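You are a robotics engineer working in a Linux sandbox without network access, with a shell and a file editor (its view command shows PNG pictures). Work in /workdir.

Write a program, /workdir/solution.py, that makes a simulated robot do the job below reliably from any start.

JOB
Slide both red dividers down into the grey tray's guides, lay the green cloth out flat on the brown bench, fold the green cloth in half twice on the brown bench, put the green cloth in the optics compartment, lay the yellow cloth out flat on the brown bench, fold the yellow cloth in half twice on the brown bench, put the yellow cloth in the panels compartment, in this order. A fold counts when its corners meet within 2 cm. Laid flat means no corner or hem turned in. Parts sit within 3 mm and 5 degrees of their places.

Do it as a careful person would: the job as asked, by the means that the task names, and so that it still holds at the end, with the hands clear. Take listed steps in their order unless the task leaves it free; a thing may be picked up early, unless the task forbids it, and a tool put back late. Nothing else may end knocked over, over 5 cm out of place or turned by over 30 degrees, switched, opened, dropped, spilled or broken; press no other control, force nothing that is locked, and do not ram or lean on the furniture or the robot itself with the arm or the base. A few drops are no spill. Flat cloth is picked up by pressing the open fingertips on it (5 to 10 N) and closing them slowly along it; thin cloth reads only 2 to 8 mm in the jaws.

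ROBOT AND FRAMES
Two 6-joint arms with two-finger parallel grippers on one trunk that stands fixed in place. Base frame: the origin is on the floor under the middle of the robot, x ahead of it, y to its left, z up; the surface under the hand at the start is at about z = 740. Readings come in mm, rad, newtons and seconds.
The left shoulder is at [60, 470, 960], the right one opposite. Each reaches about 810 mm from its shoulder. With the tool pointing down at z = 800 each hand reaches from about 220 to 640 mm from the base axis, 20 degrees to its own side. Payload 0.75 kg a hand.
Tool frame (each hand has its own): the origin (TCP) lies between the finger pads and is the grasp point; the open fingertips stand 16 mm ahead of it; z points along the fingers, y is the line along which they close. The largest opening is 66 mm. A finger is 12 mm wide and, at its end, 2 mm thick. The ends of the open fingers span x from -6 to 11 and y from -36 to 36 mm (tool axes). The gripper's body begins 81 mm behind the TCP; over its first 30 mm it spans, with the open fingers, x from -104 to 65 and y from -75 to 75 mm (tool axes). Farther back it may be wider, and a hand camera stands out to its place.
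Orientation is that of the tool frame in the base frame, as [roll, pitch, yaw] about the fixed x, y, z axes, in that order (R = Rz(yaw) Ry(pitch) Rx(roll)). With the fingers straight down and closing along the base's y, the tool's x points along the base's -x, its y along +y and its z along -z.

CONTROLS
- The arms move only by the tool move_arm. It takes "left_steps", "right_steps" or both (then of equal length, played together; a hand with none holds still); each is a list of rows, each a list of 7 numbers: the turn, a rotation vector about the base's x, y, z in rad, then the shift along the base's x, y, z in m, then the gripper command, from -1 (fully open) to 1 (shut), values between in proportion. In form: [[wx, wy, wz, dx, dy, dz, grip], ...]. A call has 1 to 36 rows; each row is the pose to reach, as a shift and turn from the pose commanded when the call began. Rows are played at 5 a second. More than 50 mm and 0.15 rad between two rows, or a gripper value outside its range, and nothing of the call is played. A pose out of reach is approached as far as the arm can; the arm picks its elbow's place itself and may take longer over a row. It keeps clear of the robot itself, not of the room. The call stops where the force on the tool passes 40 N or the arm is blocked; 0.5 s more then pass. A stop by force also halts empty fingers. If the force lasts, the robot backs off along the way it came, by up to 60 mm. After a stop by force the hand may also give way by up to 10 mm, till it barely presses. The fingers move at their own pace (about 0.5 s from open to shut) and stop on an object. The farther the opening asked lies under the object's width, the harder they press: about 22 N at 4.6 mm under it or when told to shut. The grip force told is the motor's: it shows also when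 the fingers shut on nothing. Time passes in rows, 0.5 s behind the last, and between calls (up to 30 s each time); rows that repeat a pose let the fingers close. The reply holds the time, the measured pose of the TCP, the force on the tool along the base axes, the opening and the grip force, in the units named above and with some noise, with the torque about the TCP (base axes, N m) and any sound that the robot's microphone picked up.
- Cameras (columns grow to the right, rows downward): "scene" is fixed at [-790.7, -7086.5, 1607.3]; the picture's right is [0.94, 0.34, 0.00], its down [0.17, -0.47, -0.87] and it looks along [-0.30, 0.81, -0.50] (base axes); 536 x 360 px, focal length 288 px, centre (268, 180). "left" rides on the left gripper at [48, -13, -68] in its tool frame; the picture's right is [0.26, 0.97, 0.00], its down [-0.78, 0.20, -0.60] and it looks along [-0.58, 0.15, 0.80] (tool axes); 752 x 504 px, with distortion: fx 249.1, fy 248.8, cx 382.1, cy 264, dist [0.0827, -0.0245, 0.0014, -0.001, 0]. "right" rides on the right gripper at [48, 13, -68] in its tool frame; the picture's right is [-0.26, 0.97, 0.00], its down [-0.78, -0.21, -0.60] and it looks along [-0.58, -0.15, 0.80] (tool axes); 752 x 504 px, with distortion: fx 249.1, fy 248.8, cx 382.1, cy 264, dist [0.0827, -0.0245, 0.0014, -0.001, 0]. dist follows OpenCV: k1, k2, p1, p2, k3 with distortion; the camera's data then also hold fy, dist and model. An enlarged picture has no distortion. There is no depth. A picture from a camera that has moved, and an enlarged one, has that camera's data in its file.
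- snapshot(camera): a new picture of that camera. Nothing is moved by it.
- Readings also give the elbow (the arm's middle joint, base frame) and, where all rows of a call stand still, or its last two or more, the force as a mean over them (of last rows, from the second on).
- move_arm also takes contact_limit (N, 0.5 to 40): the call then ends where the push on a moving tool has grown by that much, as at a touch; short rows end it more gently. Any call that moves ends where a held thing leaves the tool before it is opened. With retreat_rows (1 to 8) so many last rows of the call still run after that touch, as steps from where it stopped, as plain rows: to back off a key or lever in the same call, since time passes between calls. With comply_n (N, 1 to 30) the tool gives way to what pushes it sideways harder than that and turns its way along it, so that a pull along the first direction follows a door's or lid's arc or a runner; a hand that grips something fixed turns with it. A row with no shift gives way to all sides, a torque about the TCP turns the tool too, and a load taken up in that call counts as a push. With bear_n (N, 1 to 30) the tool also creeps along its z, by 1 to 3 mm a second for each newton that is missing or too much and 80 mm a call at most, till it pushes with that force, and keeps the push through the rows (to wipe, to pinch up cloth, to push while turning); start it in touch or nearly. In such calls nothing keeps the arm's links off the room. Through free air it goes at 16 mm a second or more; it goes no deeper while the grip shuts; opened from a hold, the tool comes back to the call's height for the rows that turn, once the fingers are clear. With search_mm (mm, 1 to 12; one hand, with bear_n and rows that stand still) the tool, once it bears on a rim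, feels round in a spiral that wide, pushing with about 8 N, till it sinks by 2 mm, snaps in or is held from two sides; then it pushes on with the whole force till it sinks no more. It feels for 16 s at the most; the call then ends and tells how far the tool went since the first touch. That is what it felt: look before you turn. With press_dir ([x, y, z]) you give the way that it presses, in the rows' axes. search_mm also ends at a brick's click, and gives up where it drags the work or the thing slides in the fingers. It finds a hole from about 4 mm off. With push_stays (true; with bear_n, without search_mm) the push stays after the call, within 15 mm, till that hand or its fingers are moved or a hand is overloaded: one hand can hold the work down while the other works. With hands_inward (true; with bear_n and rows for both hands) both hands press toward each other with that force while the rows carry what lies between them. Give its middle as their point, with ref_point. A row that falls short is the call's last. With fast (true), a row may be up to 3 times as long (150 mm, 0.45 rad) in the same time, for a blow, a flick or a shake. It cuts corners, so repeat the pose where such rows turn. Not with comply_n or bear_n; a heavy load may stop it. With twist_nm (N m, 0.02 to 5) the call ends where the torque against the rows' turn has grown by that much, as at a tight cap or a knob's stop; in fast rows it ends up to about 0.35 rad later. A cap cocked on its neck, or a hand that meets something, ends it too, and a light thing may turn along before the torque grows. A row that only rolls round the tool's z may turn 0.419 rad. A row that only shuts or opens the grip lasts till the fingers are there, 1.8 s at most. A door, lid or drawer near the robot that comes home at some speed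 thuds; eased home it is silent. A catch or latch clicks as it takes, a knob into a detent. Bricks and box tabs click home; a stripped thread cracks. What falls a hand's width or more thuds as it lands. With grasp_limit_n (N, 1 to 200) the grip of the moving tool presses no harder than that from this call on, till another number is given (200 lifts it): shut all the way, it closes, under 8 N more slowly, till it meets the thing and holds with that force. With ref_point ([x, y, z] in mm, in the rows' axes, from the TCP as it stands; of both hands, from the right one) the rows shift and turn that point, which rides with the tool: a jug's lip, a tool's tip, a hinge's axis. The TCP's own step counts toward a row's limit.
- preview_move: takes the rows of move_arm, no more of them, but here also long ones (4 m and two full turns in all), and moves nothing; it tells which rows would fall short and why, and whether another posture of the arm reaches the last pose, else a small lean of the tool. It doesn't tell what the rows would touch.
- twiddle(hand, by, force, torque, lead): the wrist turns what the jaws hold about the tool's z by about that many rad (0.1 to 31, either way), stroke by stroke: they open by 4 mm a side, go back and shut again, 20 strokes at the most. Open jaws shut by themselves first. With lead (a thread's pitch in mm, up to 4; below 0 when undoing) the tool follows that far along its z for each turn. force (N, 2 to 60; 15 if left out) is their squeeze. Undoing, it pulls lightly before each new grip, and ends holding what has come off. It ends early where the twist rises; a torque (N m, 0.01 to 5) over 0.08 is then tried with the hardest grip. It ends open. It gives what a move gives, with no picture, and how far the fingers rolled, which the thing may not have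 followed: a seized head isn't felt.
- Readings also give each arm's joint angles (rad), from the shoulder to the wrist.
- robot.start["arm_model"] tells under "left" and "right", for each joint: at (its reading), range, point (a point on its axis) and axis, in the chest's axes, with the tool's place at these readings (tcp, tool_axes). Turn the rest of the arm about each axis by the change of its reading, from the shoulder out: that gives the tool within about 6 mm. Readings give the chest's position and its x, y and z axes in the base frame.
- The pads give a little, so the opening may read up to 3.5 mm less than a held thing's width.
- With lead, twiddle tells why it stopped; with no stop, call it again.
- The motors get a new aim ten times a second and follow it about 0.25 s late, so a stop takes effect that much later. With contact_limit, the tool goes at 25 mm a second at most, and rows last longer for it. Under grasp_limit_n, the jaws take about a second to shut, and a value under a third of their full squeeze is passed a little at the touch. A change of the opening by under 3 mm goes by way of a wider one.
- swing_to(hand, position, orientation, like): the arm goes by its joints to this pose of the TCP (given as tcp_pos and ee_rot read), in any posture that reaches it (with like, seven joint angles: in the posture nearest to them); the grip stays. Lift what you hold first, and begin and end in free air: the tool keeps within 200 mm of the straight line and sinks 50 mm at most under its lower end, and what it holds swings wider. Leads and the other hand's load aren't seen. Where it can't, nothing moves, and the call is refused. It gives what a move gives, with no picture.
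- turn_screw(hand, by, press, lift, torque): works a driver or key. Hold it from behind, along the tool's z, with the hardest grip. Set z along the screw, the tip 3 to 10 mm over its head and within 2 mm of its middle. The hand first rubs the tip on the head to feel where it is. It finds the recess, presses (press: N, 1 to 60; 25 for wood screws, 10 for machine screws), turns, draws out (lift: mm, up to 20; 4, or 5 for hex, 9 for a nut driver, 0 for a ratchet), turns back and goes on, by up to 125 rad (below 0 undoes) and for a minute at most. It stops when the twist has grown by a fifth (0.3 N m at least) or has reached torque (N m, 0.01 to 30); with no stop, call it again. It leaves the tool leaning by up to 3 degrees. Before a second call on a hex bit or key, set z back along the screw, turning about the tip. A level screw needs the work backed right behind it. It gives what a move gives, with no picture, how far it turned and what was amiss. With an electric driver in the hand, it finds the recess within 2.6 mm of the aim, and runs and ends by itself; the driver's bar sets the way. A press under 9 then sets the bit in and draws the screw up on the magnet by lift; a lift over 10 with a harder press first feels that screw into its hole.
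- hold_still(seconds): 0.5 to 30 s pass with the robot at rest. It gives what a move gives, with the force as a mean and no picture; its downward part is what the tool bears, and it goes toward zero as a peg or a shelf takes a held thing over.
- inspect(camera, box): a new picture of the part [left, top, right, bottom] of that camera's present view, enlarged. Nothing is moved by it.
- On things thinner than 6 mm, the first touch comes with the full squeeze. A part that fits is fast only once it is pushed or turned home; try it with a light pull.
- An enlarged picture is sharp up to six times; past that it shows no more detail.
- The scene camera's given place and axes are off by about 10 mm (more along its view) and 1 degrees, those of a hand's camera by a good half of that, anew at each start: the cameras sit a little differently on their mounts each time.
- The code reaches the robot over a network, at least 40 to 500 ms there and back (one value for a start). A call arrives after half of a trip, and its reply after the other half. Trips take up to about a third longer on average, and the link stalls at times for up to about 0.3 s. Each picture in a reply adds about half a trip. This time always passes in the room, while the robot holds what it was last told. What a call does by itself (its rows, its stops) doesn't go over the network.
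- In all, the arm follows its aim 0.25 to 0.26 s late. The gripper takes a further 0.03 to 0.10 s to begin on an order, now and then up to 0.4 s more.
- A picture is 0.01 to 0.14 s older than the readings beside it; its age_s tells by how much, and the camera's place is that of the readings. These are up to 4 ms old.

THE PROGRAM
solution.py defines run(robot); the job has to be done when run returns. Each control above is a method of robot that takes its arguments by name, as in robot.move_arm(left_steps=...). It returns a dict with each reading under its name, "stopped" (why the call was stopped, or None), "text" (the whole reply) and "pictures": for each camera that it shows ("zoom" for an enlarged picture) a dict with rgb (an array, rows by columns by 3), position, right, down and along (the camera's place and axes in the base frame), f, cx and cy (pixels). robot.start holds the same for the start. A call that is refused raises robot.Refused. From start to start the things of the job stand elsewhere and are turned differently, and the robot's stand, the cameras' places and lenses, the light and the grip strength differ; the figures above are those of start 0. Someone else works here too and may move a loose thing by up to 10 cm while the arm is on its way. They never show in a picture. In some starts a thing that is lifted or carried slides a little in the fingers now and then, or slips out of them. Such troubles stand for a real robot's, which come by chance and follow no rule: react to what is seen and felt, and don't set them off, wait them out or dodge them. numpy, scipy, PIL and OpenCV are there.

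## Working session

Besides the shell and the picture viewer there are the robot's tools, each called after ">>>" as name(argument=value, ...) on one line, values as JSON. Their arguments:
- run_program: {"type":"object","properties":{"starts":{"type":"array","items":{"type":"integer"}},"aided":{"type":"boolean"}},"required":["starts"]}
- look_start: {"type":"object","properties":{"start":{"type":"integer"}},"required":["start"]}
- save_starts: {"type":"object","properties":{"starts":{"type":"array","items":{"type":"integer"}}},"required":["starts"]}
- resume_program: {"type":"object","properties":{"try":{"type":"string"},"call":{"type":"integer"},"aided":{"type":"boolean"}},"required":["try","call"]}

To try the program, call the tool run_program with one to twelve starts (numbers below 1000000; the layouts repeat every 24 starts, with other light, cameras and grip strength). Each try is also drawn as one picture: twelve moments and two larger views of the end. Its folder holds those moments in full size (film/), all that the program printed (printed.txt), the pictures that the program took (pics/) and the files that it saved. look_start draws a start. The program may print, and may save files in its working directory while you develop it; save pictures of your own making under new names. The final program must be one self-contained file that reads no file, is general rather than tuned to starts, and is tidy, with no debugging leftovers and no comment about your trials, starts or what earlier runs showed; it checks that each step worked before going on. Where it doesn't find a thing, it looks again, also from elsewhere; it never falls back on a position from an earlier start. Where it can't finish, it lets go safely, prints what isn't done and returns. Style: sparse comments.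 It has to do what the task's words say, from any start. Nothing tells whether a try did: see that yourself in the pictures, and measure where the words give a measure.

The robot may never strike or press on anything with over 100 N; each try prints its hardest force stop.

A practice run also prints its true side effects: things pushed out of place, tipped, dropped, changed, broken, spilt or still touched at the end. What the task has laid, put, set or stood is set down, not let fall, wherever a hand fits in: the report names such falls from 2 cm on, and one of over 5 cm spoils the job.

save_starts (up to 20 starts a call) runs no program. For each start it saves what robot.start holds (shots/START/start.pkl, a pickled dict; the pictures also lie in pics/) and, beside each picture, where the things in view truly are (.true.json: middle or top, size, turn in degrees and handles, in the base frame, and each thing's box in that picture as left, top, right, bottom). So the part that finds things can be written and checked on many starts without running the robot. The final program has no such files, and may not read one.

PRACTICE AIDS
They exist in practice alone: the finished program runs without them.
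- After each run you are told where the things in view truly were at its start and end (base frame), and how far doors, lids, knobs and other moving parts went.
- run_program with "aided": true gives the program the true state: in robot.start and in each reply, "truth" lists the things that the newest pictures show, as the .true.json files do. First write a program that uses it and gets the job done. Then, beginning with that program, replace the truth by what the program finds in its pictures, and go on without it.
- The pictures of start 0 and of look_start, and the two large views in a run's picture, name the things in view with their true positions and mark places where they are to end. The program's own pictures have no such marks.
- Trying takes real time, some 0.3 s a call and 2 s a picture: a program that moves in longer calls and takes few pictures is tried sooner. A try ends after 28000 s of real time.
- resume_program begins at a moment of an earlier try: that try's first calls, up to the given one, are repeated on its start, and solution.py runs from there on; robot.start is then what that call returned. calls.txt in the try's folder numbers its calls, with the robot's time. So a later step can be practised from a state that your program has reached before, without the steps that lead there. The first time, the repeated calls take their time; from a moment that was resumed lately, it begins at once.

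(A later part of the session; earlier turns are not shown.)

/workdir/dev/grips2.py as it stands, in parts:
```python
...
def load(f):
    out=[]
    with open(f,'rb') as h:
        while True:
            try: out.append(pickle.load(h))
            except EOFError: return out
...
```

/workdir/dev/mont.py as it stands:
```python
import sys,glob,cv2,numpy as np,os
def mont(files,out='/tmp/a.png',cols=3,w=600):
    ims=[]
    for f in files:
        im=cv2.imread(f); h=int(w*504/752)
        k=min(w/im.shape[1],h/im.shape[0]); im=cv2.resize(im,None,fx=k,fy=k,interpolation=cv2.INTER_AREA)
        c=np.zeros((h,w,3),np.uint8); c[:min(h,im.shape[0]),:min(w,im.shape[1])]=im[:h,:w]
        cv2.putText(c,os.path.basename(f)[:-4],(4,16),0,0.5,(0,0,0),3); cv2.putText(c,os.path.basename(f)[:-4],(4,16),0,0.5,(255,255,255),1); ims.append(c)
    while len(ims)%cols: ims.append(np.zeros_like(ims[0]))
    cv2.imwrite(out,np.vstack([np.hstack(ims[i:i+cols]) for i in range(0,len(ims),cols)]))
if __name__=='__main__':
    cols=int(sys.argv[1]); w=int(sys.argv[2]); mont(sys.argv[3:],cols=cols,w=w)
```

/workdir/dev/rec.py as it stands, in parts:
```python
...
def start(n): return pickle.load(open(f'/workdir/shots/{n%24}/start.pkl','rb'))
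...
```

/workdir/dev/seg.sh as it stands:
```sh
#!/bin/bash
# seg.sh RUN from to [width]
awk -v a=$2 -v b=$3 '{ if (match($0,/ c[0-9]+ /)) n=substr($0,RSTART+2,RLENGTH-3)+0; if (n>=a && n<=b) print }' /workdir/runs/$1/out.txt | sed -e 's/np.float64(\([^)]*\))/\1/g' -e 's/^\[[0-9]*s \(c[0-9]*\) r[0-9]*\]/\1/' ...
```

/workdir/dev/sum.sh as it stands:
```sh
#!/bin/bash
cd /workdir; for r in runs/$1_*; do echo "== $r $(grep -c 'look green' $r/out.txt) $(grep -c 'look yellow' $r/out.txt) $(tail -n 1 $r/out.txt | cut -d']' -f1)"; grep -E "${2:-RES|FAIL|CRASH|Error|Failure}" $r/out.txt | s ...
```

```bash
cd /workdir; cat > /tmp/r56.py <<'E'
import pickle,numpy as np
f=open('runs/106_start56/rec.pkl','rb'); L=[]
try:
    while True: L.append(pickle.load(f))
except EOFError: pass
calls=[i for i,x in enumerate(L) if x[0]=='call']
np.set_printoptions(precision=3,suppress=True,linewidth=200)
for i in calls[-4:]:
    print(i, L[i][2], L[i+1][0] if i+1<len(L) else None)
    for k,v in L[i][1].items():
        print(k); print(np.array(v)[:3]); print(len(v), np.array(v)[-1])
    if i+1<len(L) and L[i+1][0]=='reply':
        r=L[i+1][1]; print({k:r[k] for k in r if 'tcp' in k or 'rot' in k or 'joint' in k})
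E
python /tmp/r56.py
```

```text
299 {} reply
left_steps
[[-0.004 -0.006  0.003  0.002 -0.001  0.024  1.   ]
 [-0.003 -0.008  0.006  0.002 -0.001  0.047  1.   ]
 [-0.002 -0.01   0.009  0.002 -0.     0.07   1.   ]]
15 [-0.005  0.091  1.391  0.026  0.033  0.315 -1.   ]
right_steps
[[ 0.     0.     0.001 -0.001 -0.001  0.024  1.   ]
 [ 0.     0.     0.001 -0.002 -0.001  0.049  1.   ]
 [ 0.001  0.     0.002 -0.003 -0.002  0.073  1.   ]]
15 [ 0.006  0.147  0.095 -0.225 -0.032  0.307 -1.   ]
{'left_tcp_pos': [326.9, 145.1, 1109.1], 'left_ee_rot': [-3.108, 0.222, 2.23], 'left_joint angles': [0.862, 0.072, 0.0, 1.335, 0.044, 1.515, -0.051], 'right_tcp_pos': [336.6, -114.5, 1114.4], 'right_ee_rot': [3.038, 0.246, -2.183], 'right_joint angles': [0.853, 0.173, 0.0, 1.189, 0.127, 1.545, -0.106], "left joints allow a turn about the tool's z of": [2.967, -2.967], "right joints allow a turn about the tool's z of": [3.142, -2.793]}
303 {} call
left_steps
[[ 0.062  0.001 -0.138 -0.003 -0.007 -0.037 -0.818]
 [ 0.099 -0.012 -0.26  -0.005 -0.011 -0.061 -0.636]
 [ 0.134 -0.023 -0.383 -0.006 -0.015 -0.085 -0.455]]
13 [ 0.328 -0.02  -1.388 -0.02  -0.047 -0.321  1.   ]
right_steps
[[-0.028  0.02  -0.051  0.003 -0.022 -0.016 -1.   ]
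 [-0.048  0.034 -0.092  0.003 -0.041 -0.028 -1.   ]
 [-0.067  0.047 -0.134  0.003 -0.059 -0.039 -1.   ]]
13 [-0.227  0.114 -0.473  0.004 -0.209 -0.13  -1.   ]
304 {} reply
left_steps
[[0.    0.    0.    0.    0.    0.    0.576]
 [0.    0.    0.    0.    0.    0.    0.152]]
2 [0.    0.    0.    0.    0.    0.    0.152]
{'left_tcp_pos': [327.6, 145.4, 1111.6], 'left_ee_rot': [-3.11, 0.23, 2.236], 'left_joint angles': [0.862, 0.068, 0.0, 1.332, 0.042, 1.513, -0.045], 'right_tcp_pos': [336.5, -114.1, 1115.4], 'right_ee_rot': [3.039, 0.249, -2.184], 'right_joint angles': [0.853, 0.173, 0.0, 1.187, 0.127, 1.546, -0.106], "left joints allow a turn about the tool's z of": [2.967, -2.967]}
306 {} reply
left_steps
[[ 0.014  0.008  0.075  0.003  0.031 -0.009 -0.013]
 [ 0.046  0.028  0.134  0.004  0.058 -0.027 -0.177]
 [ 0.078  0.045  0.194  0.006  0.084 -0.044 -0.342]]
7 [ 0.209  0.094  0.436  0.011  0.191 -0.113 -1.   ]
right_steps
[[-0.031  0.023 -0.065  0.    -0.029 -0.018 -1.   ]
 [-0.062  0.044 -0.13   0.001 -0.059 -0.036 -1.   ]
 [-0.093  0.062 -0.195  0.001 -0.088 -0.055 -1.   ]]
7 [-0.221  0.111 -0.463  0.002 -0.206 -0.126 -1.   ]
{'left_tcp_pos': [336.6, 333.7, 1006.5], 'left_ee_rot': [3.075, 0.04, 2.653], 'left_joint angles': [0.503, -0.175, 0.0, 1.948, -0.07, 1.332, 0.028], 'right_tcp_pos': [334.4, -318.0, 1000.7], 'right_ee_rot': [3.128, 0.038, -2.62], 'right_joint angles': [0.497, -0.152, 0.0, 1.943, 0.016, 1.314, -0.03], "left joints allow a turn about the tool's z of": [2.967, -2.967], "right joints allow a turn about the tool's z of": [2.967, -2.967]}
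```

```bash
cd /workdir; ls runs/106_start57/pics | awk -F_ '$1>=765 && $1<=812' | tr '\n' ' '; python dev/mont.py 3 520 runs/106_start57/d_0771_sheet.jpg runs/106_start57/pics/782_right.png runs/106_start57/pics/787_zoom.png runs/106_start57/pics/788_zoom.png runs/106_start57/pics/796_left.png runs/106_start57/pics/803_left.png
```

```text
765_right.json 765_right.png 770_zoom.json 770_zoom.png 771_zoom.json 771_zoom.png 782_right.json 782_right.png 787_zoom.json 787_zoom.png 788_zoom.json 788_zoom.png 796_left.json 796_left.png 803_left.json 803_left.png 807_zoom.json 807_zoom.png 808_zoom.json 808_zoom.png 810_left.json 810_left.png 811_right.json 811_right.png 
```

View /tmp/a.png

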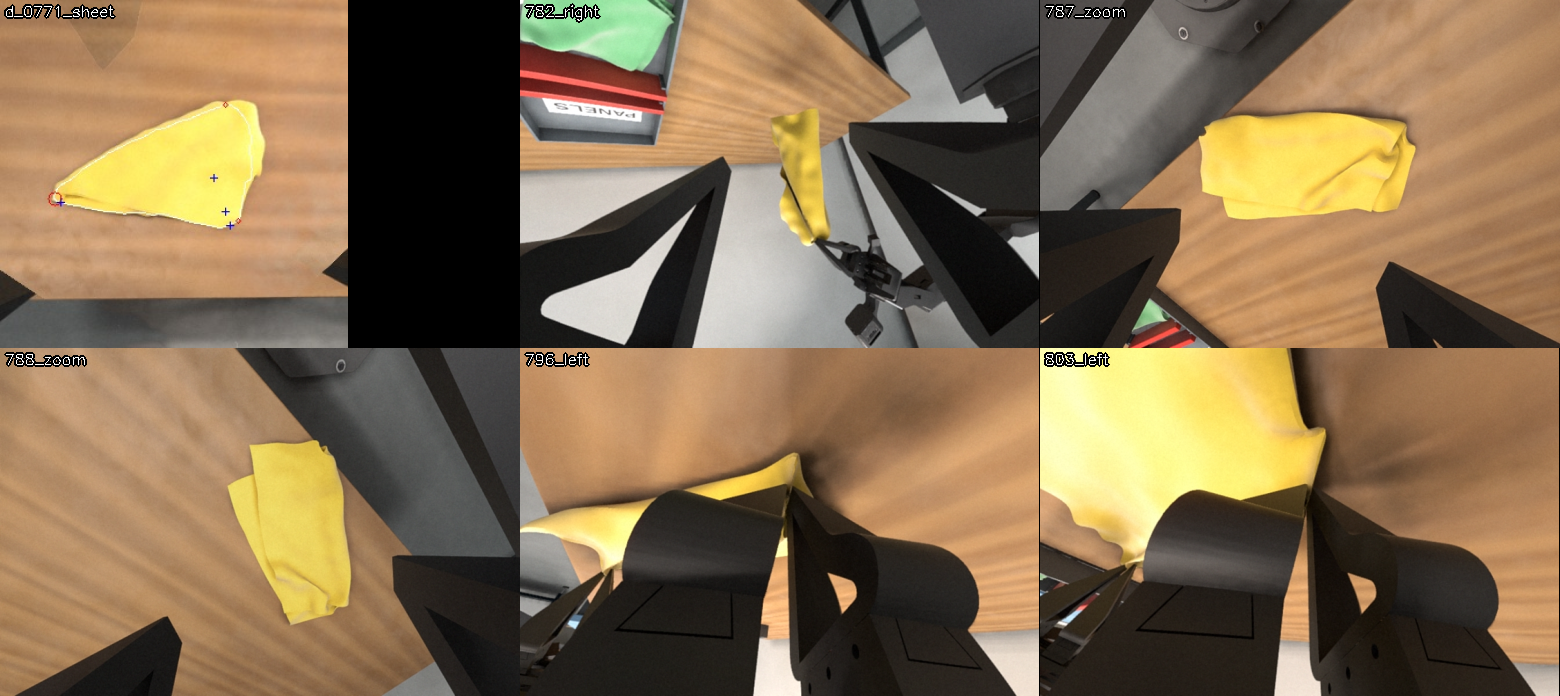

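```bash
cd /workdir; ls runs/106_start57/pics | grep png | sort -n | tail -62 | tr '\n' ' '; echo; grep -nE "snapshot|inspect" runs/106_start57/calls.txt | tail -62 | awk '{printf "%s:%s ", $1,$4}'
```

```text
803_left.png 807_zoom.png 808_zoom.png 810_left.png 811_right.png 819_left.png 825_left.png 827_right.png 833_zoom.png 834_zoom.png 844_right.png 849_zoom.png 850_zoom.png 853_left.png 854_right.png 862_right.png 867_zoom.png 868_zoom.png 870_left.png 871_right.png 873_left.png 874_right.png 876_left.png 877_right.png 879_left.png 880_right.png 882_left.png 883_right.png 886_zoom.png 887_zoom.png 889_left.png 890_right.png 892_left.png 894_right.png 897_zoom.png 898_right.png 900_left.png 901_right.png 904_left.png 905_zoom.png 907_left.png 908_right.png 910_left.png 911_right.png 913_left.png 914_right.png 916_left.png 917_right.png 919_left.png 920_right.png 923_zoom.png 924_zoom.png 926_left.png 927_right.png 929_left.png 930_right.png 933_zoom.png 934_right.png 938_zoom.png 939_right.png 941_left.png 942_right.png 
741:741:snapshot 745:745:inspect 746:746:inspect 748:748:snapshot 749:749:snapshot 756:756:snapshot 762:762:snapshot 764:764:snapshot 770:770:inspect 771:771:inspect 781:781:snapshot 786:786:inspect 787:787:inspect 789:789:snapshot 790:790:snapshot 798:798:snapshot 803:803:inspect 804:804:inspect 806:806:snapshot 807:807:snapshot 809:809:snapshot 810:810:snapshot 812:812:snapshot 813:813:snapshot 815:815:snapshot 816:816:snapshot 818:818:snapshot 819:819:snapshot 822:822:inspect 823:823:inspect 825:825:snapshot 826:826:snapshot 828:828:snapshot 829:829:snapshot 832:832:inspect 833:833:snapshot 835:835:snapshot 836:836:snapshot 839:839:snapshot 840:840:inspect 842:842:snapshot 843:843:snapshot 845:845:snapshot 846:846:snapshot 848:848:snapshot 849:849:snapshot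 851:851:snapshot 852:852:snapshot 854:854:snapshot 855:855:snapshot 858:858:inspect 859:859:inspect 861:861:snapshot 862:862:snapshot 864:864:snapshot 865:865:snapshot 868:868:inspect 869:869:snapshot 872:872:inspect 873:873:snapshot 875:875:snapshot 876:876:snapshot 
```

```bash
cd /workdir; P=runs/106_start57/pics; python dev/mont.py 3 520 $P/844_right.png $P/849_zoom.png $P/853_left.png $P/854_right.png $P/862_right.png $P/870_left.png
```

```text
(no output)
```

View /tmp/a.png

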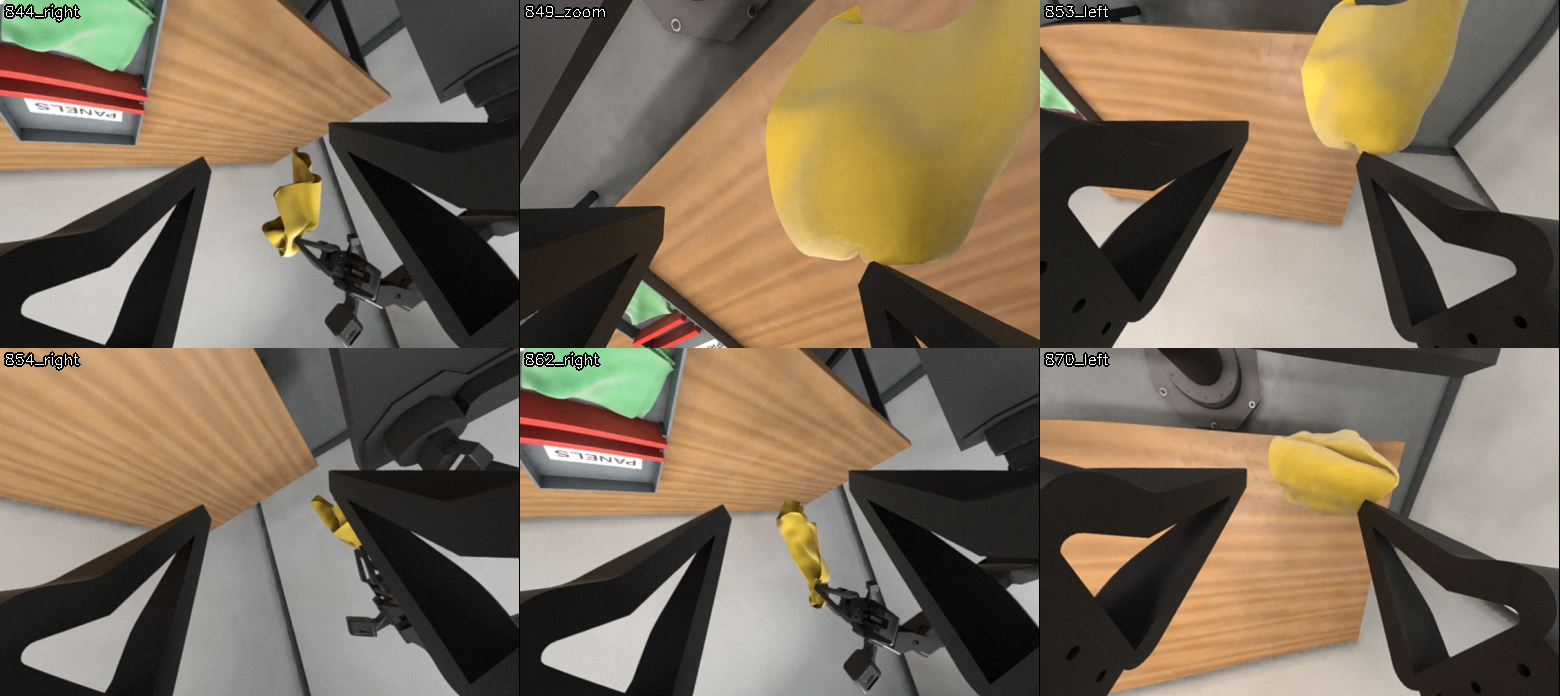

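```bash
cd /workdir; for r in 53 62; do echo == $r; grep -n -B12 -m2 "out of reach < stow" runs/106_start$r/out.txt | sed -e 's/np.float64(\([^)]*\))/\1/g' -e 's/, /,/g' | cut -c1-220; done
```

```text
== 53
224-[850s c425 r1388] took l[372,25,13]w2.4 [[320,255,12],[316,256,1],[330,5,15],[331,12,12]] 0.46 22.0
225-[858s c427 r1408] drawn l[372,-89,115]w2.4 [[323,106,12],[319,107,1],[324,-90,109],[328,-90,106]] 0.41 121.0
226-[858s c428 r1410] motion [   1.97 -141.61] 4.12 0.48 144
227-[863s c429 r1420] TEXT left hand out of reach,approached as far as the arm can: row 17 (row 17: joint 6 at its end (1 is at the shoulder); short by 6.0 mm and 0.052 rad)
228-[864s c430 r1421] TEXT left hand out of reach,approached as far as the arm can: row 1 (row 1: joint 6 at its end (1 is at the shoulder); short by 22.0 mm and 0.052 rad)
229-[864s c431 r1423] turned l[373,81,47]w2.4 [[324,104,12],[320,105,1],[325,80,51],[327,78,46]] 0.26 51.0
230-[868s c433 r1426] TEXT left hand out of reach,approached as far as the arm can: row 2 (row 2: joint 6 at its end (1 is at the shoulder); short by 6.0 mm and 0.07 rad)
231-[873s c436 r1431] look green area 0.260 sure 1.00 sides [132. 134. 134. 128.] gaps [1.8 2.9 2.4 2. ] [[450,112],[318,105],[327,-29],[460,-16]]
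232-[873s c436 r1431]    truth [[322,105,4],[319,105,1],[316,100,10],[319,97,8]] 0.27 27.0
233-[873s c436 r1431] RES folded? 2 [1,3,3,-3] [2,3,2,2] worst 1 -8.19 recess [9] [[0,0,1],[3,0,4],[0,-8,8],[-3,-5,10]] planar 9
234-[873s c436 r1431] RES F2 max 11 pairs [4. 5.] open 0.27 top 27.0
235-[884s c440 r1438] tray [ 533.08 -360.8   757.  ] -0.17 [131  49  44  25  44  26 135  35] 1.0 0.29 [([527.0,-360.0,757.0],-90.0)]
236:[884s c440 r1438] FAIL the cloth is out of reach < stow take
237-[892s c444 r1443] look green area 0.259 sure 1.00 sides [132. 134. 135. 127.] gaps [2.1 2.9 3.1 2.3] [[450,112],[319,105],[326,-28],[460,-15]]
238-[892s c444 r1443]    truth [[322,105,4],[319,105,1],[316,100,10],[319,97,8]] 0.27 27.0
239-[892s c444 r1443] RES folded? 2 [1,3,4,-4] [2,3,3,2] worst 2 -7.93 recess [8] [[0,0,1],[3,0,4],[0,-8,8],[-3,-5,10]] planar 9
240-[892s c444 r1443] RES F2 max 11 pairs [4. 5.] open 0.27 top 27.0
241-[903s c448 r1449] tray [ 532.83 -360.82  757.  ] -0.14 [132  44  45  24  45  24 147  38] 1.0 0.35 [([527.0,-360.0,757.0],-90.0)]
242:[903s c448 r1449] FAIL the cloth is out of reach < stow take
== 62
576-[2017s c1060 r4038] motion [-0.16  0.1 ] -0.53 0.45 56
577-[2025s c1065 r4056] closed [([-4.7,-3.1,5.0],4.2)]
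578-[2027s c1066 r4060] took [('l',2.0,0,0.13)]
579-[2027s c1067 r4061] took l[367,31,15]w2.0 [[311,260,2],[328,13,10],[326,37,21],[318,256,3]] 0.47 25.0
580-[2034s c1069 r4087] drawn l[367,-83,111]w2.0 [[330,112,3],[321,-89,103],[331,-76,103],[336,106,3]] 0.4 125.0
581-[2034s c1070 r4089] motion [  18.65 -144.86] 0.71 0.44 137
582-[2040s c1073 r4115] turned l[380,94,13]w2.0 [[332,110,1],[335,99,3],[358,111,4],[334,105,2]] 0.27 38.0
583-[2048s c1078 r4126] look green area 0.259 sure 1.00 sides [127. 131. 137. 132.] gaps [0.2 1.  4.3 4.4] [[461,110],[334,110],[328,-20],[465,-22]]
584-[2048s c1078 r4126]    truth [[332,110,1],[334,99,3],[351,113,1],[334,105,2]] 0.27 28.0
585-[2048s c1078 r4126] RES folded? 2 [-4,0,6,1] [0,1,4,4] worst 14 -4.56 recess [13] [[0,0,1],[19,3,1],[2,-5,2],[2,-11,3]] planar 22
586-[2048s c1078 r4126] RES F2 max 22 pairs [5. 6.] open 0.27 top 28.0
587-[2059s c1082 r4134] tray [ 532.36 -361.53  757.  ] -0.14 [141  54  38  24  41  24 150  53] 1.0 0.25 [([527.0,-360.0,757.0],-90.0)]
588:[2059s c1082 r4134] FAIL the cloth is out of reach < stow take
589-[2066s c1086 r4141] look green area 0.259 sure 1.00 sides [128. 131. 137. 132.] gaps [0.8 1.6 3.8 4.9] [[462,110],[334,110],[328,-20],[465,-21]]
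590-[2066s c1086 r4141]    truth [[332,110,1],[334,99,3],[351,113,1],[334,105,2]] 0.27 28.0
591-[2066s c1086 r4141] RES folded? 2 [-3,0,6,1] [1,2,4,5] worst 14 -5.01 recess [13] [[0,0,1],[19,3,1],[2,-5,2],[2,-11,3]] planar 22
592-[2066s c1086 r4141] RES F2 max 22 pairs [5. 6.] open 0.27 top 28.0
593-[2076s c1090 r4150] tray [ 532.31 -361.76  757.  ] -0.21 [147  53  40  24  40  24 149  51] 0.99 0.52 [([527.0,-360.0,757.0],-90.0)]
594:[2076s c1090 r4150] FAIL the cloth is out of reach < stow take
```

```bash
cd /workdir; dev/sum.sh 106 'RES|FAIL' 210 | grep -v "RES F1" | head -230
```

```text
== runs/106_start49 16 11 [1200s c531 r2050
[503s c236] RES flat dt 6 z [4,1,1,10] open 0.97 top 15.0
[546s c255] RES folded? 1 [-2,9,11,-1] [1,5,12,2] worst 2 5.17 recess [14,31] L[1,-14,3] R[-31,11,8]
[546s c255] RES undone 1 max 271 pairs [14. 34.] open 0.52 top 16.0
[720s c331] RES flat dt 11 z [6,1,3,10] open 0.96 top 10.0
[760s c348] RES folded? 1 [0,5,2,-2] [11,7,4,2] worst 2 -3.68 recess [8,9] L[-7,-8,3] R[4,4,3]
[799s c366] RES folded? 2 [-7,4,5,-3] [7,5,5,5] worst 2 -6.35 recess [13] [[0,0,1],[-4,-8,1],[-3,-11,8],[1,2,9]] planar 14
[799s c366] RES F2 max 14 pairs [8. 8.] open 0.26 top 37.0
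[861s c386] RES stow max 14 pairs [6. 6.] open 0.25 top 41.0 [2,4]
[861s c386] RES stowed? True 1.03 [5,7,2,3] 9 [[0,0,5],[0,-5,8],[4,-8,12],[8,2,16]] planar 11
[1056s c473] RES flat dt -1 z [1,12,1,1] open 0.99 top 12.0
[1093s c491] RES folded? 1 [-1,5,-1,-2] [4,7,4,2] worst 2 -6.05 recess [3,11] L[-3,-1,0] R[-3,11,9]
[1139s c511] RES folded? 2 [7,-1,0,-3] [14,3,2,3] worst 0 -4.45 recess [11] [[0,0,1],[-17,3,1],[-4,-2,1],[-6,4,7]] planar 17
[1139s c511] RES F2 max 17 pairs [4. 9.] open 0.27 top 19.0
[1200s c531] RES stow max 10 pairs [1. 7.] open 0.24 top 34.0 [6,-6]
[1200s c531] RES stowed? True 0.95 [0,5,4,1] 5 [[0,0,5],[7,-1,6],[0,-1,6],[4,-5,13]] planar 7
== runs/106_start53 64 2 [2440s c1183 r4669
[398s c191] RES flat dt 3 z [2,1,1,14] open 0.98 top 14.0
[432s c209] RES folded? 1 [7,16,-4,-3] [1,19,5,3] worst 9 5.14 recess [1,2] L[-38,-18,0] R[2,-14,0]
[432s c209] RES undone 1 max 278 pairs [14. 42.] open 0.52 top 19.0
[621s c307] RES flat dt 1 z [1,1,1,18] open 0.99 top 18.0
[659s c326] RES folded? 1 [-1,6,-1,4] [1,4,8,5] worst 10 -5.96 recess [2,11] L[-3,-2,0] R[10,-6,0]
[681s c336] FAIL the lower half has moved < second_fold
[696s c345] RES undone 2 max 313 pairs [ 57. 113.] open 0.58 top 24.0
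[799s c401] RES flat dt 9 z [10,11,1,1] open 0.99 top 11.0
[835s c418] RES folded? 1 [0,4,1,1] [1,4,5,7] worst 2 -4.86 recess [6,6] L[4,-2,11] R[3,7,1]
[873s c436] RES folded? 2 [1,3,3,-3] [2,3,2,2] worst 1 -8.19 recess [9] [[0,0,1],[3,0,4],[0,-8,8],[-3,-5,10]] planar 9
[873s c436] RES F2 max 11 pairs [4. 5.] open 0.27 top 27.0
[884s c440] FAIL the cloth is out of reach < stow take
[892s c444] RES folded? 2 [1,3,4,-4] [2,3,3,2] worst 2 -7.93 recess [8] [[0,0,1],[3,0,4],[0,-8,8],[-3,-5,10]] planar 9
[892s c444] RES F2 max 11 pairs [4. 5.] open 0.27 top 27.0
[903s c448] FAIL the cloth is out of reach < stow take
[910s c452] RES undone 2 max 11 pairs [4. 5.] open 0.27 top 27.0
[1125s c550] RES flat dt 8 z [1,1,1,11] open 0.99 top 12.0
[1164s c569] RES folded? 1 [-2,9,2,1] [0,6,13,0] worst 10 -0.32 recess [9,15] L[1,-7,12] R[-12,11,5]
[1164s c569] RES undone 1 max 270 pairs [14. 17.] open 0.51 top 17.0
[1711s c839] RES flat dt 11 z [1,7,1,1] open 0.98 top 13.0
[1750s c858] RES folded? 1 [2,3,-1,0] [1,6,4,11] worst 0 -3.79 recess [5,0] L[-1,-5,1] R[-4,-1,1]
[1788s c876] RES folded? 2 [3,0,1,2] [2,7,1,2] worst 9 -6.82 recess [11] [[0,0,6],[1,3,6],[-2,-10,6],[-6,0,7]] planar 13
[1788s c876] RES F2 max 13 pairs [3. 6.] open 0.27 top 24.0
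[1799s c880] FAIL the cloth is out of reach < stow take
[1806s c884] RES folded? 2 [3,1,1,2] [2,7,2,2] worst 9 -6.25 recess [11] [[0,0,6],[1,3,6],[-2,-10,6],[-6,0,7]] planar 13
[1806s c884] RES F2 max 13 pairs [3. 6.] open 0.27 top 24.0
[1817s c888] FAIL the cloth is out of reach < stow take
[1824s c892] RES undone 2 max 13 pairs [3. 6.] open 0.27 top 24.0
[2162s c1053] RES flat dt 20 z [1,14,2,1] open 0.98 top 14.0
[2200s c1072] RES folded? 1 [-3,2,3,-3] [2,2,9,2] worst 2 -2.95 recess [10,1] L[4,-6,11] R[15,-6,2]
[2240s c1092] RES folded? 2 [6,1,-2,0] [3,9,2,3] worst 9 -4.73 recess [18] [[0,0,5],[-8,-13,9],[0,-18,9],[3,-3,12]] planar 18
[2240s c1092] RES undone 2 max 18 pairs [8. 9.] open 0.26 top 21.0
[2440s c1183] RES out of time
[2440s c1183] FAIL out of time < run trace_step
== runs/106_start56 5 2 [358s c183 r586
[60s c36] FAIL the divider slipped out
[358s c183] FAIL row 1 steps farther than a row can; nothing moved < run spread smooth_corners smooth touch go travel move play send call _answer
== runs/106_start57 34 15 [1834s c882 r3390
[112s c61] FAIL the divider doesn't go into its guides
[907s c454] RES flat dt 8 z [1,1,12,10] open 0.99 top 12.0
[941s c473] RES folded? 1 [1,4,2,2] [13,5,6,2] worst 2 -3.57 recess [5,0] L[1,-5,11] R[4,-6,1]
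[980s c495] RES undone 2 max 219 pairs [13. 66.] open 0.36 top 38.0
[1279s c636] RES flat dt 11 z [12,2,1,8] open 0.99 top 12.0
[1312s c653] RES folded? 1 [-2,4,1,2] [1,6,2,7] worst 2 -4.97 recess [0,8] L[3,6,11] R[4,6,1]
[1349s c671] RES folded? 2 [-1,5,1,0] [1,4,4,1] worst 1 -6.69 recess [9] [[0,0,1],[0,6,9],[2,-2,10],[9,8,11]] planar 12
[1349s c671] RES F2 max 16 pairs [8. 9.] open 0.26 top 19.0
[1400s c691] RES stow max 18 pairs [7. 7.] open 0.25 top 39.0 [11,19]
[1400s c691] RES stowed? True 1.03 [4,7,3,1] 14 [[0,0,5],[8,-5,16],[13,0,17],[3,0,18]] planar 13
[1574s c767] FAIL a hand has lost the cloth < spread lay check_laid
[1696s c819] FAIL the yellow cloth is out of reach < spread lift_by_tip
[1716s c829] FAIL the yellow cloth is out of reach < spread lift_by_tip
[1734s c836] FAIL the yellow cloth is out of reach < spread lift_by_tip
[1770s c855] FAIL the yellow cloth is out of reach < spread lift_by_tip
[1789s c865] FAIL the yellow cloth is out of reach < spread lift_by_tip
[1802s c869] FAIL the yellow cloth is out of reach < spread lift_by_tip
[1821s c876] FAIL the yellow cloth is out of reach < spread lift_by_tip
[1831s c879] FAIL an arm is blocked on its way < run put_down let_go go
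== runs/106_start59 46 14 [2150s c1138 r4622
[600s c327] RES flat dt 2 z [13,1,7,17] open 1.0 top 17.0
[630s c345] RES folded? 1 [0,6,0,1] [6,5,6,9] worst 0 -5.16 recess [0,3] L[3,-1,0] R[2,0,10]
[664s c363] RES folded? 2 [-2,3,5,2] [4,3,3,5] worst 2 -6.6 recess [27] [[0,0,1],[-3,0,1],[3,5,1],[5,-16,24]] planar 21
[664s c363] RES undone 2 max 31 pairs [3. 6.] open 0.26 top 24.0
[830s c444] FAIL a hand has lost the cloth < spread lay check_laid
[1022s c545] RES flat dt -2 z [4,2,13,12] open 0.98 top 13.0
[1056s c564] RES folded? 1 [0,4,2,6] [2,3,7,1] worst 2 -3.92 recess [0,3] L[-3,0,3] R[1,0,15]
[1092s c584] RES folded? 2 [-2,3,5,2] [2,5,3,4] worst 2 -6.57 recess [23] [[0,0,1],[-3,0,1],[6,6,2],[3,-11,24]] planar 17
[1092s c584] RES undone 2 max 28 pairs [3. 9.] open 0.27 top 24.0
[1397s c744] RES flat dt 6 z [4,1,7,1] open 0.99 top 10.0
[1431s c763] RES folded? 1 [-1,6,-1,3] [0,5,4,2] worst 1 -6.06 recess [13,0] L[-8,-14,0] R[0,-2,1]
[1431s c763] RES undone 1 max 268 pairs [ 2. 16.] open 0.51 top 14.0
[1586s c851] RES flat dt 8 z [6,1,5,1] open 1.0 top 10.0
[1620s c870] RES folded? 1 [3,4,0,4] [3,2,2,13] worst 0 -2.92 recess [1,7] L[-5,0,3] R[6,4,2]
[1655s c890] RES folded? 2 [-2,-2,3,-1] [15,7,3,1] worst 8 -4.24 recess [1] [[0,0,2],[-3,1,4],[0,8,13],[-5,6,15]] planar 8
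[1655s c890] RES F2 max 15 pairs [4. 6.] open 0.26 top 27.0
[1705s c909] RES stow max 37 pairs [3. 8.] open 0.28 top 40.0 [-11,-9]
[1705s c909] RES stowed? True 1.14 [30,13,1,1] 5 [[0,0,6],[1,2,8],[-6,-6,35],[-7,-12,40]] planar 16
[1912s c1019] RES flat dt 12 z [8,1,5,15] open 0.98 top 15.0
[1946s c1038] RES folded? 1 [-3,4,-2,0] [0,4,4,2] worst 14 -6.8 recess [5,8] L[4,3,8] R[1,8,1]
[1981s c1061] RES undone 2 max 167 pairs [24. 27.] open 0.34 top 27.0
[2150s c1138] RES out of time
[2150s c1138] FAIL out of time < run trace_step
== runs/106_start60 9 14 [907s c453 r1626
[368s c187] RES flat dt 11 z [4,1,7,1] open 0.99 top 9.0
[405s c205] RES folded? 1 [-5,3,4,1] [4,5,2,9] worst 2 -1.8 recess [0,6] L[1,3,2] R[5,7,1]
[443s c225] RES folded? 2 [-2,3,3,-1] [3,3,3,2] worst 2 -8.31 recess [7] [[0,0,2],[2,3,7],[6,0,11],[0,-1,14]] planar 6
[443s c225] RES F2 max 12 pairs [6. 6.] open 0.27 top 19.0
[491s c244] RES stow max 13 pairs [5. 8.] open 0.26 top 27.0 [9,5]
[491s c244] RES stowed? True 1.02 [7,5,2,2] 8 [[0,0,5],[3,2,9],[10,0,14],[5,-6,14]] planar 10
[784s c396] RES flat dt -8 z [1,1,1,7] open 0.99 top 7.0
[822s c415] RES folded? 1 [1,2,0,-1] [13,3,5,8] worst 13 -1.08 recess [2,5] L[-2,-1,7] R[2,-7,0]
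[858s c433] RES folded? 2 [0,-2,2,2] [9,4,2,4] worst 9 -9.39 recess [13] [[0,0,1],[-3,-2,8],[12,-21,11],[-1,-10,12]] planar 24
[858s c433] RES F2 max 26 pairs [8. 9.] open 0.26 top 27.0
[907s c453] RES stow max 25 pairs [ 8. 13.] open 0.26 top 35.0 [7,7]
[907s c453] RES stowed? True 0.99 [4,6,5,1] 13 [[0,0,5],[-4,-25,7],[-1,-2,13],[10,-9,15]] planar 25
== runs/106_start62 62 2 [2329s c1207 r4668
[408s c220] RES flat dt 8 z [3,1,8,1] open 0.99 top 10.0
[451s c239] RES folded? 1 [-5,7,6,0] [3,9,9,13] worst 2 0.71 recess [8,0] L[-5,-8,0] R[-6,-2,2]
[451s c239] RES undone 1 max 262 pairs [7. 9.] open 0.5 top 24.0
[676s c357] RES flat dt 1 z [9,1,1,1] open 0.99 top 9.0
[708s c376] RES folded? 1 [-21,13,4,0] [0,8,14,1] worst 14 9.14 recess [0,1] L[-1,-11,1] R[17,-7,0]
[708s c376] RES undone 1 max 271 pairs [11. 18.] open 0.49 top 25.0
[789s c409] FAIL the left hand doesn't hold the cloth < spread lay take check_hold
[989s c516] RES flat dt 14 z [9,-10,13,1] open 0.99 top 13.0
[1022s c535] RES folded? 1 [0,8,-1,0] [1,4,7,3] worst 1 -4.85 recess [6,0] L[-1,-8,1] R[-2,-8,3]
[1058s c555] RES folded? 2 [2,3,3,0] [1,7,2,3] worst 9 -6.01 recess [24] [[0,0,1],[1,8,1],[5,4,2],[-1,-15,3]] planar 23
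[1058s c555] RES undone 2 max 23 pairs [6. 6.] open 0.27 top 17.0
[1224s c638] RES flat dt 4 z [14,8,1,2] open 0.98 top 14.0
[1258s c658] RES folded? 1 [1,1,1,5] [12,4,3,3] worst 2 -4.52 recess [1,9] L[0,1,10] R[3,-10,0]
[1279s c669] FAIL the lower half has moved < second_fold
[1293s c678] RES folded? 1 [-4,-3,38,23] [3,18,4,16] worst 13 38.02 recess [2,2] L[-41,-55,10] R[59,-50,7]
[1293s c678] RES undone 2 max 299 pairs [69. 78.] open 0.55 top 19.0
[1656s c873] RES flat dt -1 z [12,9,1,10] open 0.99 top 12.0
[1695s c892] RES folded? 1 [-1,4,0,-2] [2,6,8,2] worst 2 -5.16 recess [1,5] L[-1,-1,4] R[3,3,15]
[1730s c911] RES folded? 2 [-1,2,0,-1] [1,2,3,3] worst 14 -7.42 recess [21] [[0,0,1],[-2,-1,2],[2,-5,3],[3,-15,18]] planar 15
[1730s c911] RES undone 2 max 23 pairs [2. 6.] open 0.26 top 18.0
[1980s c1039] RES flat dt -4 z [1,1,8,4] open 1.0 top 9.0
[2012s c1058] RES folded? 1 [-1,3,1,-1] [2,3,4,2] worst 2 -4.49 recess [8,2] L[6,-4,0] R[2,2,5]
[2048s c1078] RES folded? 2 [-4,0,6,1] [0,1,4,4] worst 14 -4.56 recess [13] [[0,0,1],[19,3,1],[2,-5,2],[2,-11,3]] planar 22
[2048s c1078] RES F2 max 22 pairs [5. 6.] open 0.27 top 28.0
[2059s c1082] FAIL the cloth is out of reach < stow take
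[2066s c1086] RES folded? 2 [-3,0,6,1] [1,2,4,5] worst 14 -5.01 recess [13] [[0,0,1],[19,3,1],[2,-5,2],[2,-11,3]] planar 22
[2066s c1086] RES F2 max 22 pairs [5. 6.] open 0.27 top 28.0
[2076s c1090] FAIL the cloth is out of reach < stow take
[2083s c1094] RES undone 2 max 22 pairs [5. 6.] open 0.27 top 28.0
[2294s c1191] RES flat dt 16 z [5,8,1,8] open 0.96 top 9.0
[2329s c1207] RES out of time
[2329s c1207] FAIL out of time < run trace_step
== runs/106_start63 11 30 [1405s c760 r2855
[386s c213] RES flat dt 5 z [4,8,5,5] open 0.98 top 10.0
[420s c232] RES folded? 1 [0,1,-2,0] [1,6,4,4] worst 13 -2.37 recess [1,4] L[2,7,5] R[-2,5,4]
[454s c250] RES folded? 2 [3,1,2,-8] [7,5,4,0] worst 13 -2.35 recess [9] [[0,0,1],[2,7,2],[-3,2,8],[1,-4,11]] planar 11
[454s c250] RES F2 max 14 pairs [7. 8.] open 0.27 top 18.0
[508s c270] RES stow max 12 pairs [5. 7.] open 0.24 top 41.0 [13,-6]
[508s c270] RES stowed? True 0.94 [3,7,2,5] 10 [[0,0,5],[5,1,6],[5,-10,10],[9,-5,12]] planar 11
[759s c412] RES flat dt -7 z [1,4,6,1] open 0.98 top 16.0
[793s c431] RES folded? 1 [-3,11,6,3] [3,3,20,2] worst 10 6.88 recess [1,4] L[2,-7,0] R[26,-15,0]
[793s c431] RES undone 1 max 271 pairs [ 7. 30.] open 0.52 top 14.0
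[896s c487] RES flat dt 3 z [6,8,1,1] open 0.99 top 10.0
[927s c506] RES folded? 1 [-1,-2,1,4] [13,3,2,4] worst 2 -4.93 recess [8,3] L[2,-3,1] R[0,5,1]
[949s c518] FAIL the way is out of the left arm's reach < second_fold move
[964s c527] RES undone 2 max 177 pairs [ 4. 21.] open 0.41 top 26.0
[1286s c702] RES flat dt 3 z [6,4,8,1] open 1.0 top 8.0
[1321s c721] RES folded? 1 [1,4,1,3] [12,7,6,2] worst 0 -4.16 recess [1,6] L[3,4,3] R[-1,7,9]
[1358s c741] RES folded? 2 [1,7,3,-2] [9,5,6,4] worst 1 -4.34 recess [14] [[0,0,2],[2,6,5],[-1,7,7],[1,-4,14]] planar 11
[1358s c741] RES F2 max 13 pairs [4. 7.] open 0.27 top 27.0
[1405s c760] RES stow max 9 pairs [4. 5.] open 0.26 top 33.0 [1,2]
[1405s c760] RES stowed? True 1.03 [16,4,1,1] 7 [[0,0,8],[-5,1,8],[-8,-1,8],[-2,-5,14]] planar 8
== runs/106_start65 24 14 [1524s c745 r2918
[109s c65] FAIL the divider doesn't go into its guides
[446s c223] RES flat dt -0 z [1,1,1,1] open 1.0 top 7.0
[486s c242] RES folded? 1 [1,3,2,5] [1,4,3,4] worst 2 -3.62 recess [3,6] L[2,-3,1] R[4,2,1]
[527s c262] RES folded? 2 [1,-6,4,10] [11,3,3,1] worst 12 -1.22 recess [31] [[0,0,1],[2,-3,2],[12,-27,7],[-3,14,9]] planar 44
[527s c262] RES undone 2 max 44 pairs [ 4. 16.] open 0.26 top 21.0
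[746s c377] RES flat dt 2 z [1,16,10,1] open 1.0 top 16.0
[781s c396] RES folded? 1 [-1,5,3,1] [4,4,5,7] worst 2 -2.78 recess [3,15] L[1,-2,1] R[4,11,15]
[781s c396] RES undone 1 max 267 pairs [ 2. 19.] open 0.51 top 16.0
[962s c490] RES flat dt 12 z [1,12,1,3] open 0.96 top 12.0
[1001s c509] RES folded? 1 [-3,2,2,-2] [4,7,5,2] worst 13 -1.82 recess [2,5] L[-2,-4,3] R[2,0,4]
[1039s c529] RES folded? 2 [-3,2,5,0] [4,3,5,3] worst 2 -6.74 recess [13] [[0,0,1],[-1,-4,5],[6,2,8],[8,-7,9]] planar 11
[1039s c529] RES F2 max 13 pairs [6. 9.] open 0.26 top 34.0
[1090s c547] RES stow max 14 pairs [5. 9.] open 0.26 top 32.0 [11,13]
[1090s c547] RES stowed? True 1.01 [8,4,2,2] 13 [[0,0,5],[2,-4,8],[10,-8,10],[13,0,10]] planar 13
[1287s c632] RES flat dt 11 z [2,18,9,1] open 0.99 top 18.0
[1322s c651] RES folded? 1 [7,6,-10,0] [11,3,5,4] worst 0 1.79 recess [1,5] L[-2,3,1] R[0,6,1]
[1322s c651] RES undone 1 max 270 pairs [4. 6.] open 0.5 top 25.0
[1402s c688] RES flat dt 1 z [5,8,18,1] open 0.98 top 18.0
[1435s c706] RES folded? 1 [4,2,0,-3] [8,3,4,13] worst 0 -1.89 recess [2,5] L[-3,-1,5] R[0,3,5]
[1473s c726] RES folded? 2 [-3,4,3,-3] [5,1,6,2] worst 1 -7.51 recess [13] [[0,0,1],[2,1,1],[0,5,7],[8,-1,16]] planar 10
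[1473s c726] RES F2 max 17 pairs [2. 7.] open 0.26 top 22.0
[1524s c745] RES stow max 23 pairs [5. 6.] open 0.25 top 35.0 [8,6]
[1524s c745] RES stowed? True 0.97 [5,3,2,0] 9 [[0,0,5],[1,0,10],[6,1,14],[9,-6,25]] planar 11
== runs/106_start66 68 2 [2512s c1180 r4688
[1789s c830] RES flat dt 29 z [9,1,1,12] open 0.99 top 12.0
[1827s c847] RES folded? 1 [1,6,0,3] [1,3,3,2] worst 0 -4.95 recess [5,18] L[4,-2,12] R[-19,-19,1]
[1827s c847] RES undone 1 max 269 pairs [13. 27.] open 0.51 top 13.0
[1992s c926] RES flat dt 33 z [16,1,4,15] open 0.97 top 16.0
[2033s c945] RES folded? 1 [-1,3,2,2] [10,4,2,3] worst 2 -3.97 recess [4,16] L[2,0,13] R[-17,-22,0]
[2033s c945] RES undone 1 max 267 pairs [13. 28.] open 0.5 top 23.0
[2459s c1155] FAIL the hands can't lift the cloth together < spread lay lift_pair
[2512s c1180] RES out of time
[2512s c1180] FAIL out of time < run trace_step
== runs/106_start67 31 17 [1631s c887 r3041
[54s c37] FAIL the divider slipped out
[332s c193] RES flat dt -7 z [1,1,4,1] open 1.0 top 9.0
[366s c212] RES folded? 1 [-3,3,1,1] [2,6,6,9] worst 2 -4.43 recess [3,4] L[0,-4,1] R[4,-1,0]
[401s c231] RES folded? 2 [-4,1,0,1] [3,2,3,2] worst 14 -9.08 recess [20] [[0,0,2],[1,-4,3],[3,-16,5],[10,-2,6]] planar 16
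[401s c231] RES undone 2 max 17 pairs [ 4. 10.] open 0.27 top 24.0
[656s c357] FAIL the cloth has moved < spread lay take shift
[776s c426] RES flat dt 4 z [6,4,1,1] open 0.98 top 10.0
[809s c444] RES folded? 1 [3,5,-4,0] [2,5,7,4] worst 0 -2.99 recess [1,2] L[-10,-5,0] R[0,3,10]
[844s c464] RES folded? 2 [15,0,-5,-2] [4,15,2,2] worst 0 3.79 recess [19] [[0,0,1],[8,4,1],[16,-5,5],[-14,-8,17]] planar 30
[844s c464] RES undone 2 max 32 pairs [ 9. 13.] open 0.27 top 23.0
[990s c534] FAIL the left hand doesn't hold the cloth < spread lay check_hold
[1114s c601] RES flat dt 4 z [1,1,6,8] open 0.97 top 9.0
[1148s c620] RES folded? 1 [-2,2,0,-3] [0,5,3,3] worst 2 -5.39 recess [2,0] L[1,0,0] R[-6,1,1]
[1180s c638] RES folded? 2 [-3,1,0,-2] [1,3,4,2] worst 14 -9.24 recess [8] [[0,0,1],[1,-2,1],[0,3,6],[4,-2,15]] planar 6
[1180s c638] RES F2 max 15 pairs [2. 6.] open 0.27 top 15.0
[1225s c657] RES stow max 22 pairs [4. 7.] open 0.24 top 37.0 [-2,-5]
[1225s c657] RES stowed? True 0.97 [5,7,2,3] 14 [[0,0,5],[0,-4,5],[6,2,9],[15,-8,19]] planar 17
[1522s c832] RES flat dt 17 z [2,14,1,1] open 0.97 top 14.0
[1554s c849] RES folded? 1 [-1,7,1,0] [3,5,6,3] worst 2 -4.95 recess [1,3] L[-1,4,4] R[0,-4,1]
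[1586s c867] RES folded? 2 [-2,4,3,-2] [3,2,3,2] worst 1 -7.15 recess [11] [[0,0,1],[0,4,3],[1,-7,9],[1,-4,9]] planar 11
[1586s c867] RES F2 max 13 pairs [3. 4.] open 0.26 top 13.0
[1631s c887] RES stow max 17 pairs [10. 11.] open 0.26 top 33.0 [11,14]
[1631s c887] RES stowed? True 1.06 [5,7,3,5] 11 [[0,0,13],[13,-10,14],[14,-3,22],[4,0,23]] planar 16
== runs/106_start68 10 14 [891s c481 r1625
[342s c197] RES flat dt 4 z [14,6,8,11] open 0.99 top 14.0
[377s c216] RES folded? 1 [2,7,2,1] [5,5,3,16] worst 2 -3.26 recess [1,11] L[3,4,7] R[-2,10,10]
[411s c236] RES folded? 2 [1,-2,0,-4] [8,3,3,1] worst 14 -8.29 recess [14] [[0,0,1],[2,4,1],[-6,5,2],[4,1,19]] planar 11
[411s c236] RES F2 max 20 pairs [4. 8.] open 0.26 top 19.0
[466s c254] RES stow max 17 pairs [4. 4.] open 0.25 top 35.0 [0,-11]
[466s c254] RES stowed? True 0.96 [4,6,3,1] 8 [[0,0,5],[2,4,5],[3,1,7],[5,-6,18]] planar 10
[774s c424] RES flat dt 3 z [2,6,7,8] open 0.99 top 10.0
```

```bash
cd /workdir; cat > /tmp/r53.py <<'E'
import pickle,numpy as np,sys
np.set_printoptions(precision=2,suppress=True,linewidth=200)
def load(run):
    f=open(f'runs/{run}/rec.pkl','rb'); L=[]
    try:
        while True: L.append(pickle.load(f))
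    except EOFError: pass
    return L
run,a,b=sys.argv[1],int(sys.argv[2]),int(sys.argv[3]); n=0
for x in load(run):
    if x[0] in('reply','view'): n+=1
    if x[0]=='reply' and a<=n<=b:
        r=x[1]; print(n, np.array(r['left_tcp_pos']), np.array(r['left_ee_rot']), np.array(r['left_joint angles']), r['left_width'])
E
python /tmp/r53.py 106_start53 422 434; dev/seg.sh 106_start53 418 426 170; python /tmp/r53.py 106_start63 510 519;  dev/seg.sh 106_start63 506 519 170; python - <<'E'
import pickle
s=pickle.load(open('/workdir/shots/0/start.pkl','rb')); print(s['arm_model']['left']['range'])
E
grep -h "^.*took \[('l'" runs/106_*/out.txt | wc -l; for r in runs/106_*; do grep -B4 "drawn" $r/out.txt | grep "took \[" | cut -d']' -f2 | tr '\n' ' '; echo; done
```

```text
422 [365.1   4.7 759.3] [-2.95 -0.02 -0.05] [ 1.03  1.13  0.    0.71 -0.12  1.46 -2.14] 33.6
423 [360.   17.9 759.8] [-2.93 -0.02 -0.07] [ 1.03  1.06  0.    0.84 -0.13  1.4  -2.14] 6.7
424 [367.6  29.2 769.4] [-2.94 -0.01 -0.05] [ 1.01  1.02  0.    0.9  -0.12  1.39 -2.15] 2.4
426 [364.1 -79.7 865.5] [ 2.96 -0.23 -0.03] [ 1.1   0.93  0.    0.75 -0.12  1.19 -2.06] 2.4
429 [358.   89.3 796.6] [ 2.61  0.08 -0.03] [ 0.73  0.56  0.    1.8   0.8   0.64 -3.04] 2.4
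430 [357.6  89.4 796.5] [ 2.61  0.08 -0.02] [ 0.73  0.56  0.    1.8   0.82  0.63 -3.06] 2.4
432 [364.9 102.  803.1] [ 2.73  0.16 -0.01] [ 0.71  0.58  0.    1.7   0.59  0.8  -2.81] 20.4
433 [360.2 110.9 801.8] [ 2.63  0.1  -0.02] [ 0.69  0.53  0.    1.84  0.79  0.67 -3.05] 20.4
434 [ 288.5  196.4 1106.9] [-3.1   0.15  2.18] [ 0.84 -0.1   0.    1.54  0.07  1.55 -0.12] 65.5
c418 look green area 0.512 sure 1.00 sides [131. 266. 132. 263.] gaps [1.  3.7 4.9 7.4] [[445,255],[315,256],[316,-10],[448,-8]]
c418    truth [[320,254,12],[316,256,1],[319,-11,1],[322,-4,2]] 0.51 19.0
c418 RES folded? 1 [0,4,1,1] [1,4,5,7] worst 2 -4.86 recess [6,6] L[4,-2,11] R[3,7,1]
c418 RES F1
c420 motion [ 0.02 -0.1 ] 0.21 0.35 61
c423 closed [([-5.3,-3.5,3.5],6.7)]
c424 took [('l',2.4,-179,0.13)]
c425 took l[372,25,13]w2.4 [[320,255,12],[316,256,1],[330,5,15],[331,12,12]] 0.46 22.0
510 [327.6 -22.4 768.9] [-3.02 -0.02  0.08] [ 1.1   1.09  0.    0.76 -0.07  1.41 -1.95] 34.3
511 [328.5 -24.5 767.6] [-3.03 -0.02  0.08] [ 1.1   1.09  0.    0.76 -0.07  1.39 -1.95] 34.3
512 [327.8 -22.8 757.9] [-3.02 -0.02  0.09] [ 1.1   1.1   0.    0.76 -0.07  1.38 -1.94] 33.7
513 [327.9  -7.3 763.2] [-3.02 -0.03  0.09] [ 1.09  1.02  0.    0.91 -0.07  1.32 -1.94] 2.0
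514 [327.3  -0.6 764.1] [-3.   -0.02  0.08] [ 1.08  1.    0.    0.94 -0.07  1.32 -1.96] 2.1
516 [ 322.  -104.9  863.9] [ 2.87 -0.16  0.1 ] [ 1.17  0.92  0.    0.8  -0.08  1.12 -1.87] 2.0
519 [ 320.7 -103.2  782.9] [ 2.71 -0.21  0.13] [ 1.17  0.9   0.    1.15 -0.12  0.62 -1.81] 2.0
c506 look yellow area 0.507 sure 1.00 sides [130. 260. 132. 266.] gaps [13.3  3.5  2.5  3.9] [[410,237],[280,232],[281,-28],[412,-29]]
c506    truth [[282,234,1],[283,-31,1],[283,-26,2],[284,231,2]] 0.51 19.0
c506 RES folded? 1 [-1,-2,1,4] [13,3,2,4] worst 2 -4.93 recess [8,3] L[2,-3,1] R[0,5,1]
c506 RES F1
c508 motion [ 0.01 -1.21] 0.3 0.48 72
c513 closed [([-0.1,-0.8,7.6],2.0)]
c514 took [('l',2.1,-179,0.13)]
c515 took l[332,5,9]w2.1 [[282,234,1],[292,-15,6],[287,-9,15],[284,232,2]] 0.47 21.0
c517 drawn l[330,-106,109]w2.0 [[291,92,1],[283,-117,109],[280,-107,109],[293,89,2]] 0.4 121.0
c518 motion [   7.88 -138.79] -0.75 1.48 171
c518 FAIL the way is out of the left arm's reach < second_fold move
[[-3.05433, 3.05433], [-1.81514, 1.22173], [0.0, 0.0], [0.03491, 3.10669], [-3.05433, 3.05433], [-1.8326, 2.19911], [-3.05433, 3.05433]]
388
 took [('l', 2.0, 0, 0.13)  took [('l', 2.2, -178, 0.13) 
 took [('l', 1.7, 0, 0.2)  took [('l', 2.4, -179, 0.13)  took [('l', 2.4, 179, 0.13)  took [('l', 1.7, -178, 0.13) 

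 took [('l', 1.6, -179, 0.13)  took [('l', 2.0, 0, 0.13) 
 took [('l', 2.0, 179, 0.13)  took [('l', 2.2, 179, 0.13)  took [('l', 2.2, -179, 0.13)  took [('l', 1.6, 0, 0.13) 
 took [('l', 2.5, 0, 0.13)  took [('l', 2.1, 0, 0.13) 
 took [('l', 1.8, 178, 0.13)  took [('l', 1.3, 0, 0.2)  took [('l', 2.0, 0, 0.13)  took [('l', 2.0, 0, 0.13) 
 took [('l', 2.1, 0, 0.13)  took [('l', 2.1, -179, 0.13)  took [('l', 2.0, 179, 0.13) 
 took [('l', 1.9, -179, 0.13)  took [('l', 2.4, 0, 0.13)  took [('l', 1.9, -1, 0.13) 

 took [('l', 2.0, -179, 0.13)  took [('l', 2.3, 179, 0.13)  took [('l', 1.7, 0, 0.13)  took [('l', 2.0, 0, 0.13) 
 took [('l', 2.0, 0, 0.13)  took [('l', 2.0, 0, 0.13) 
```

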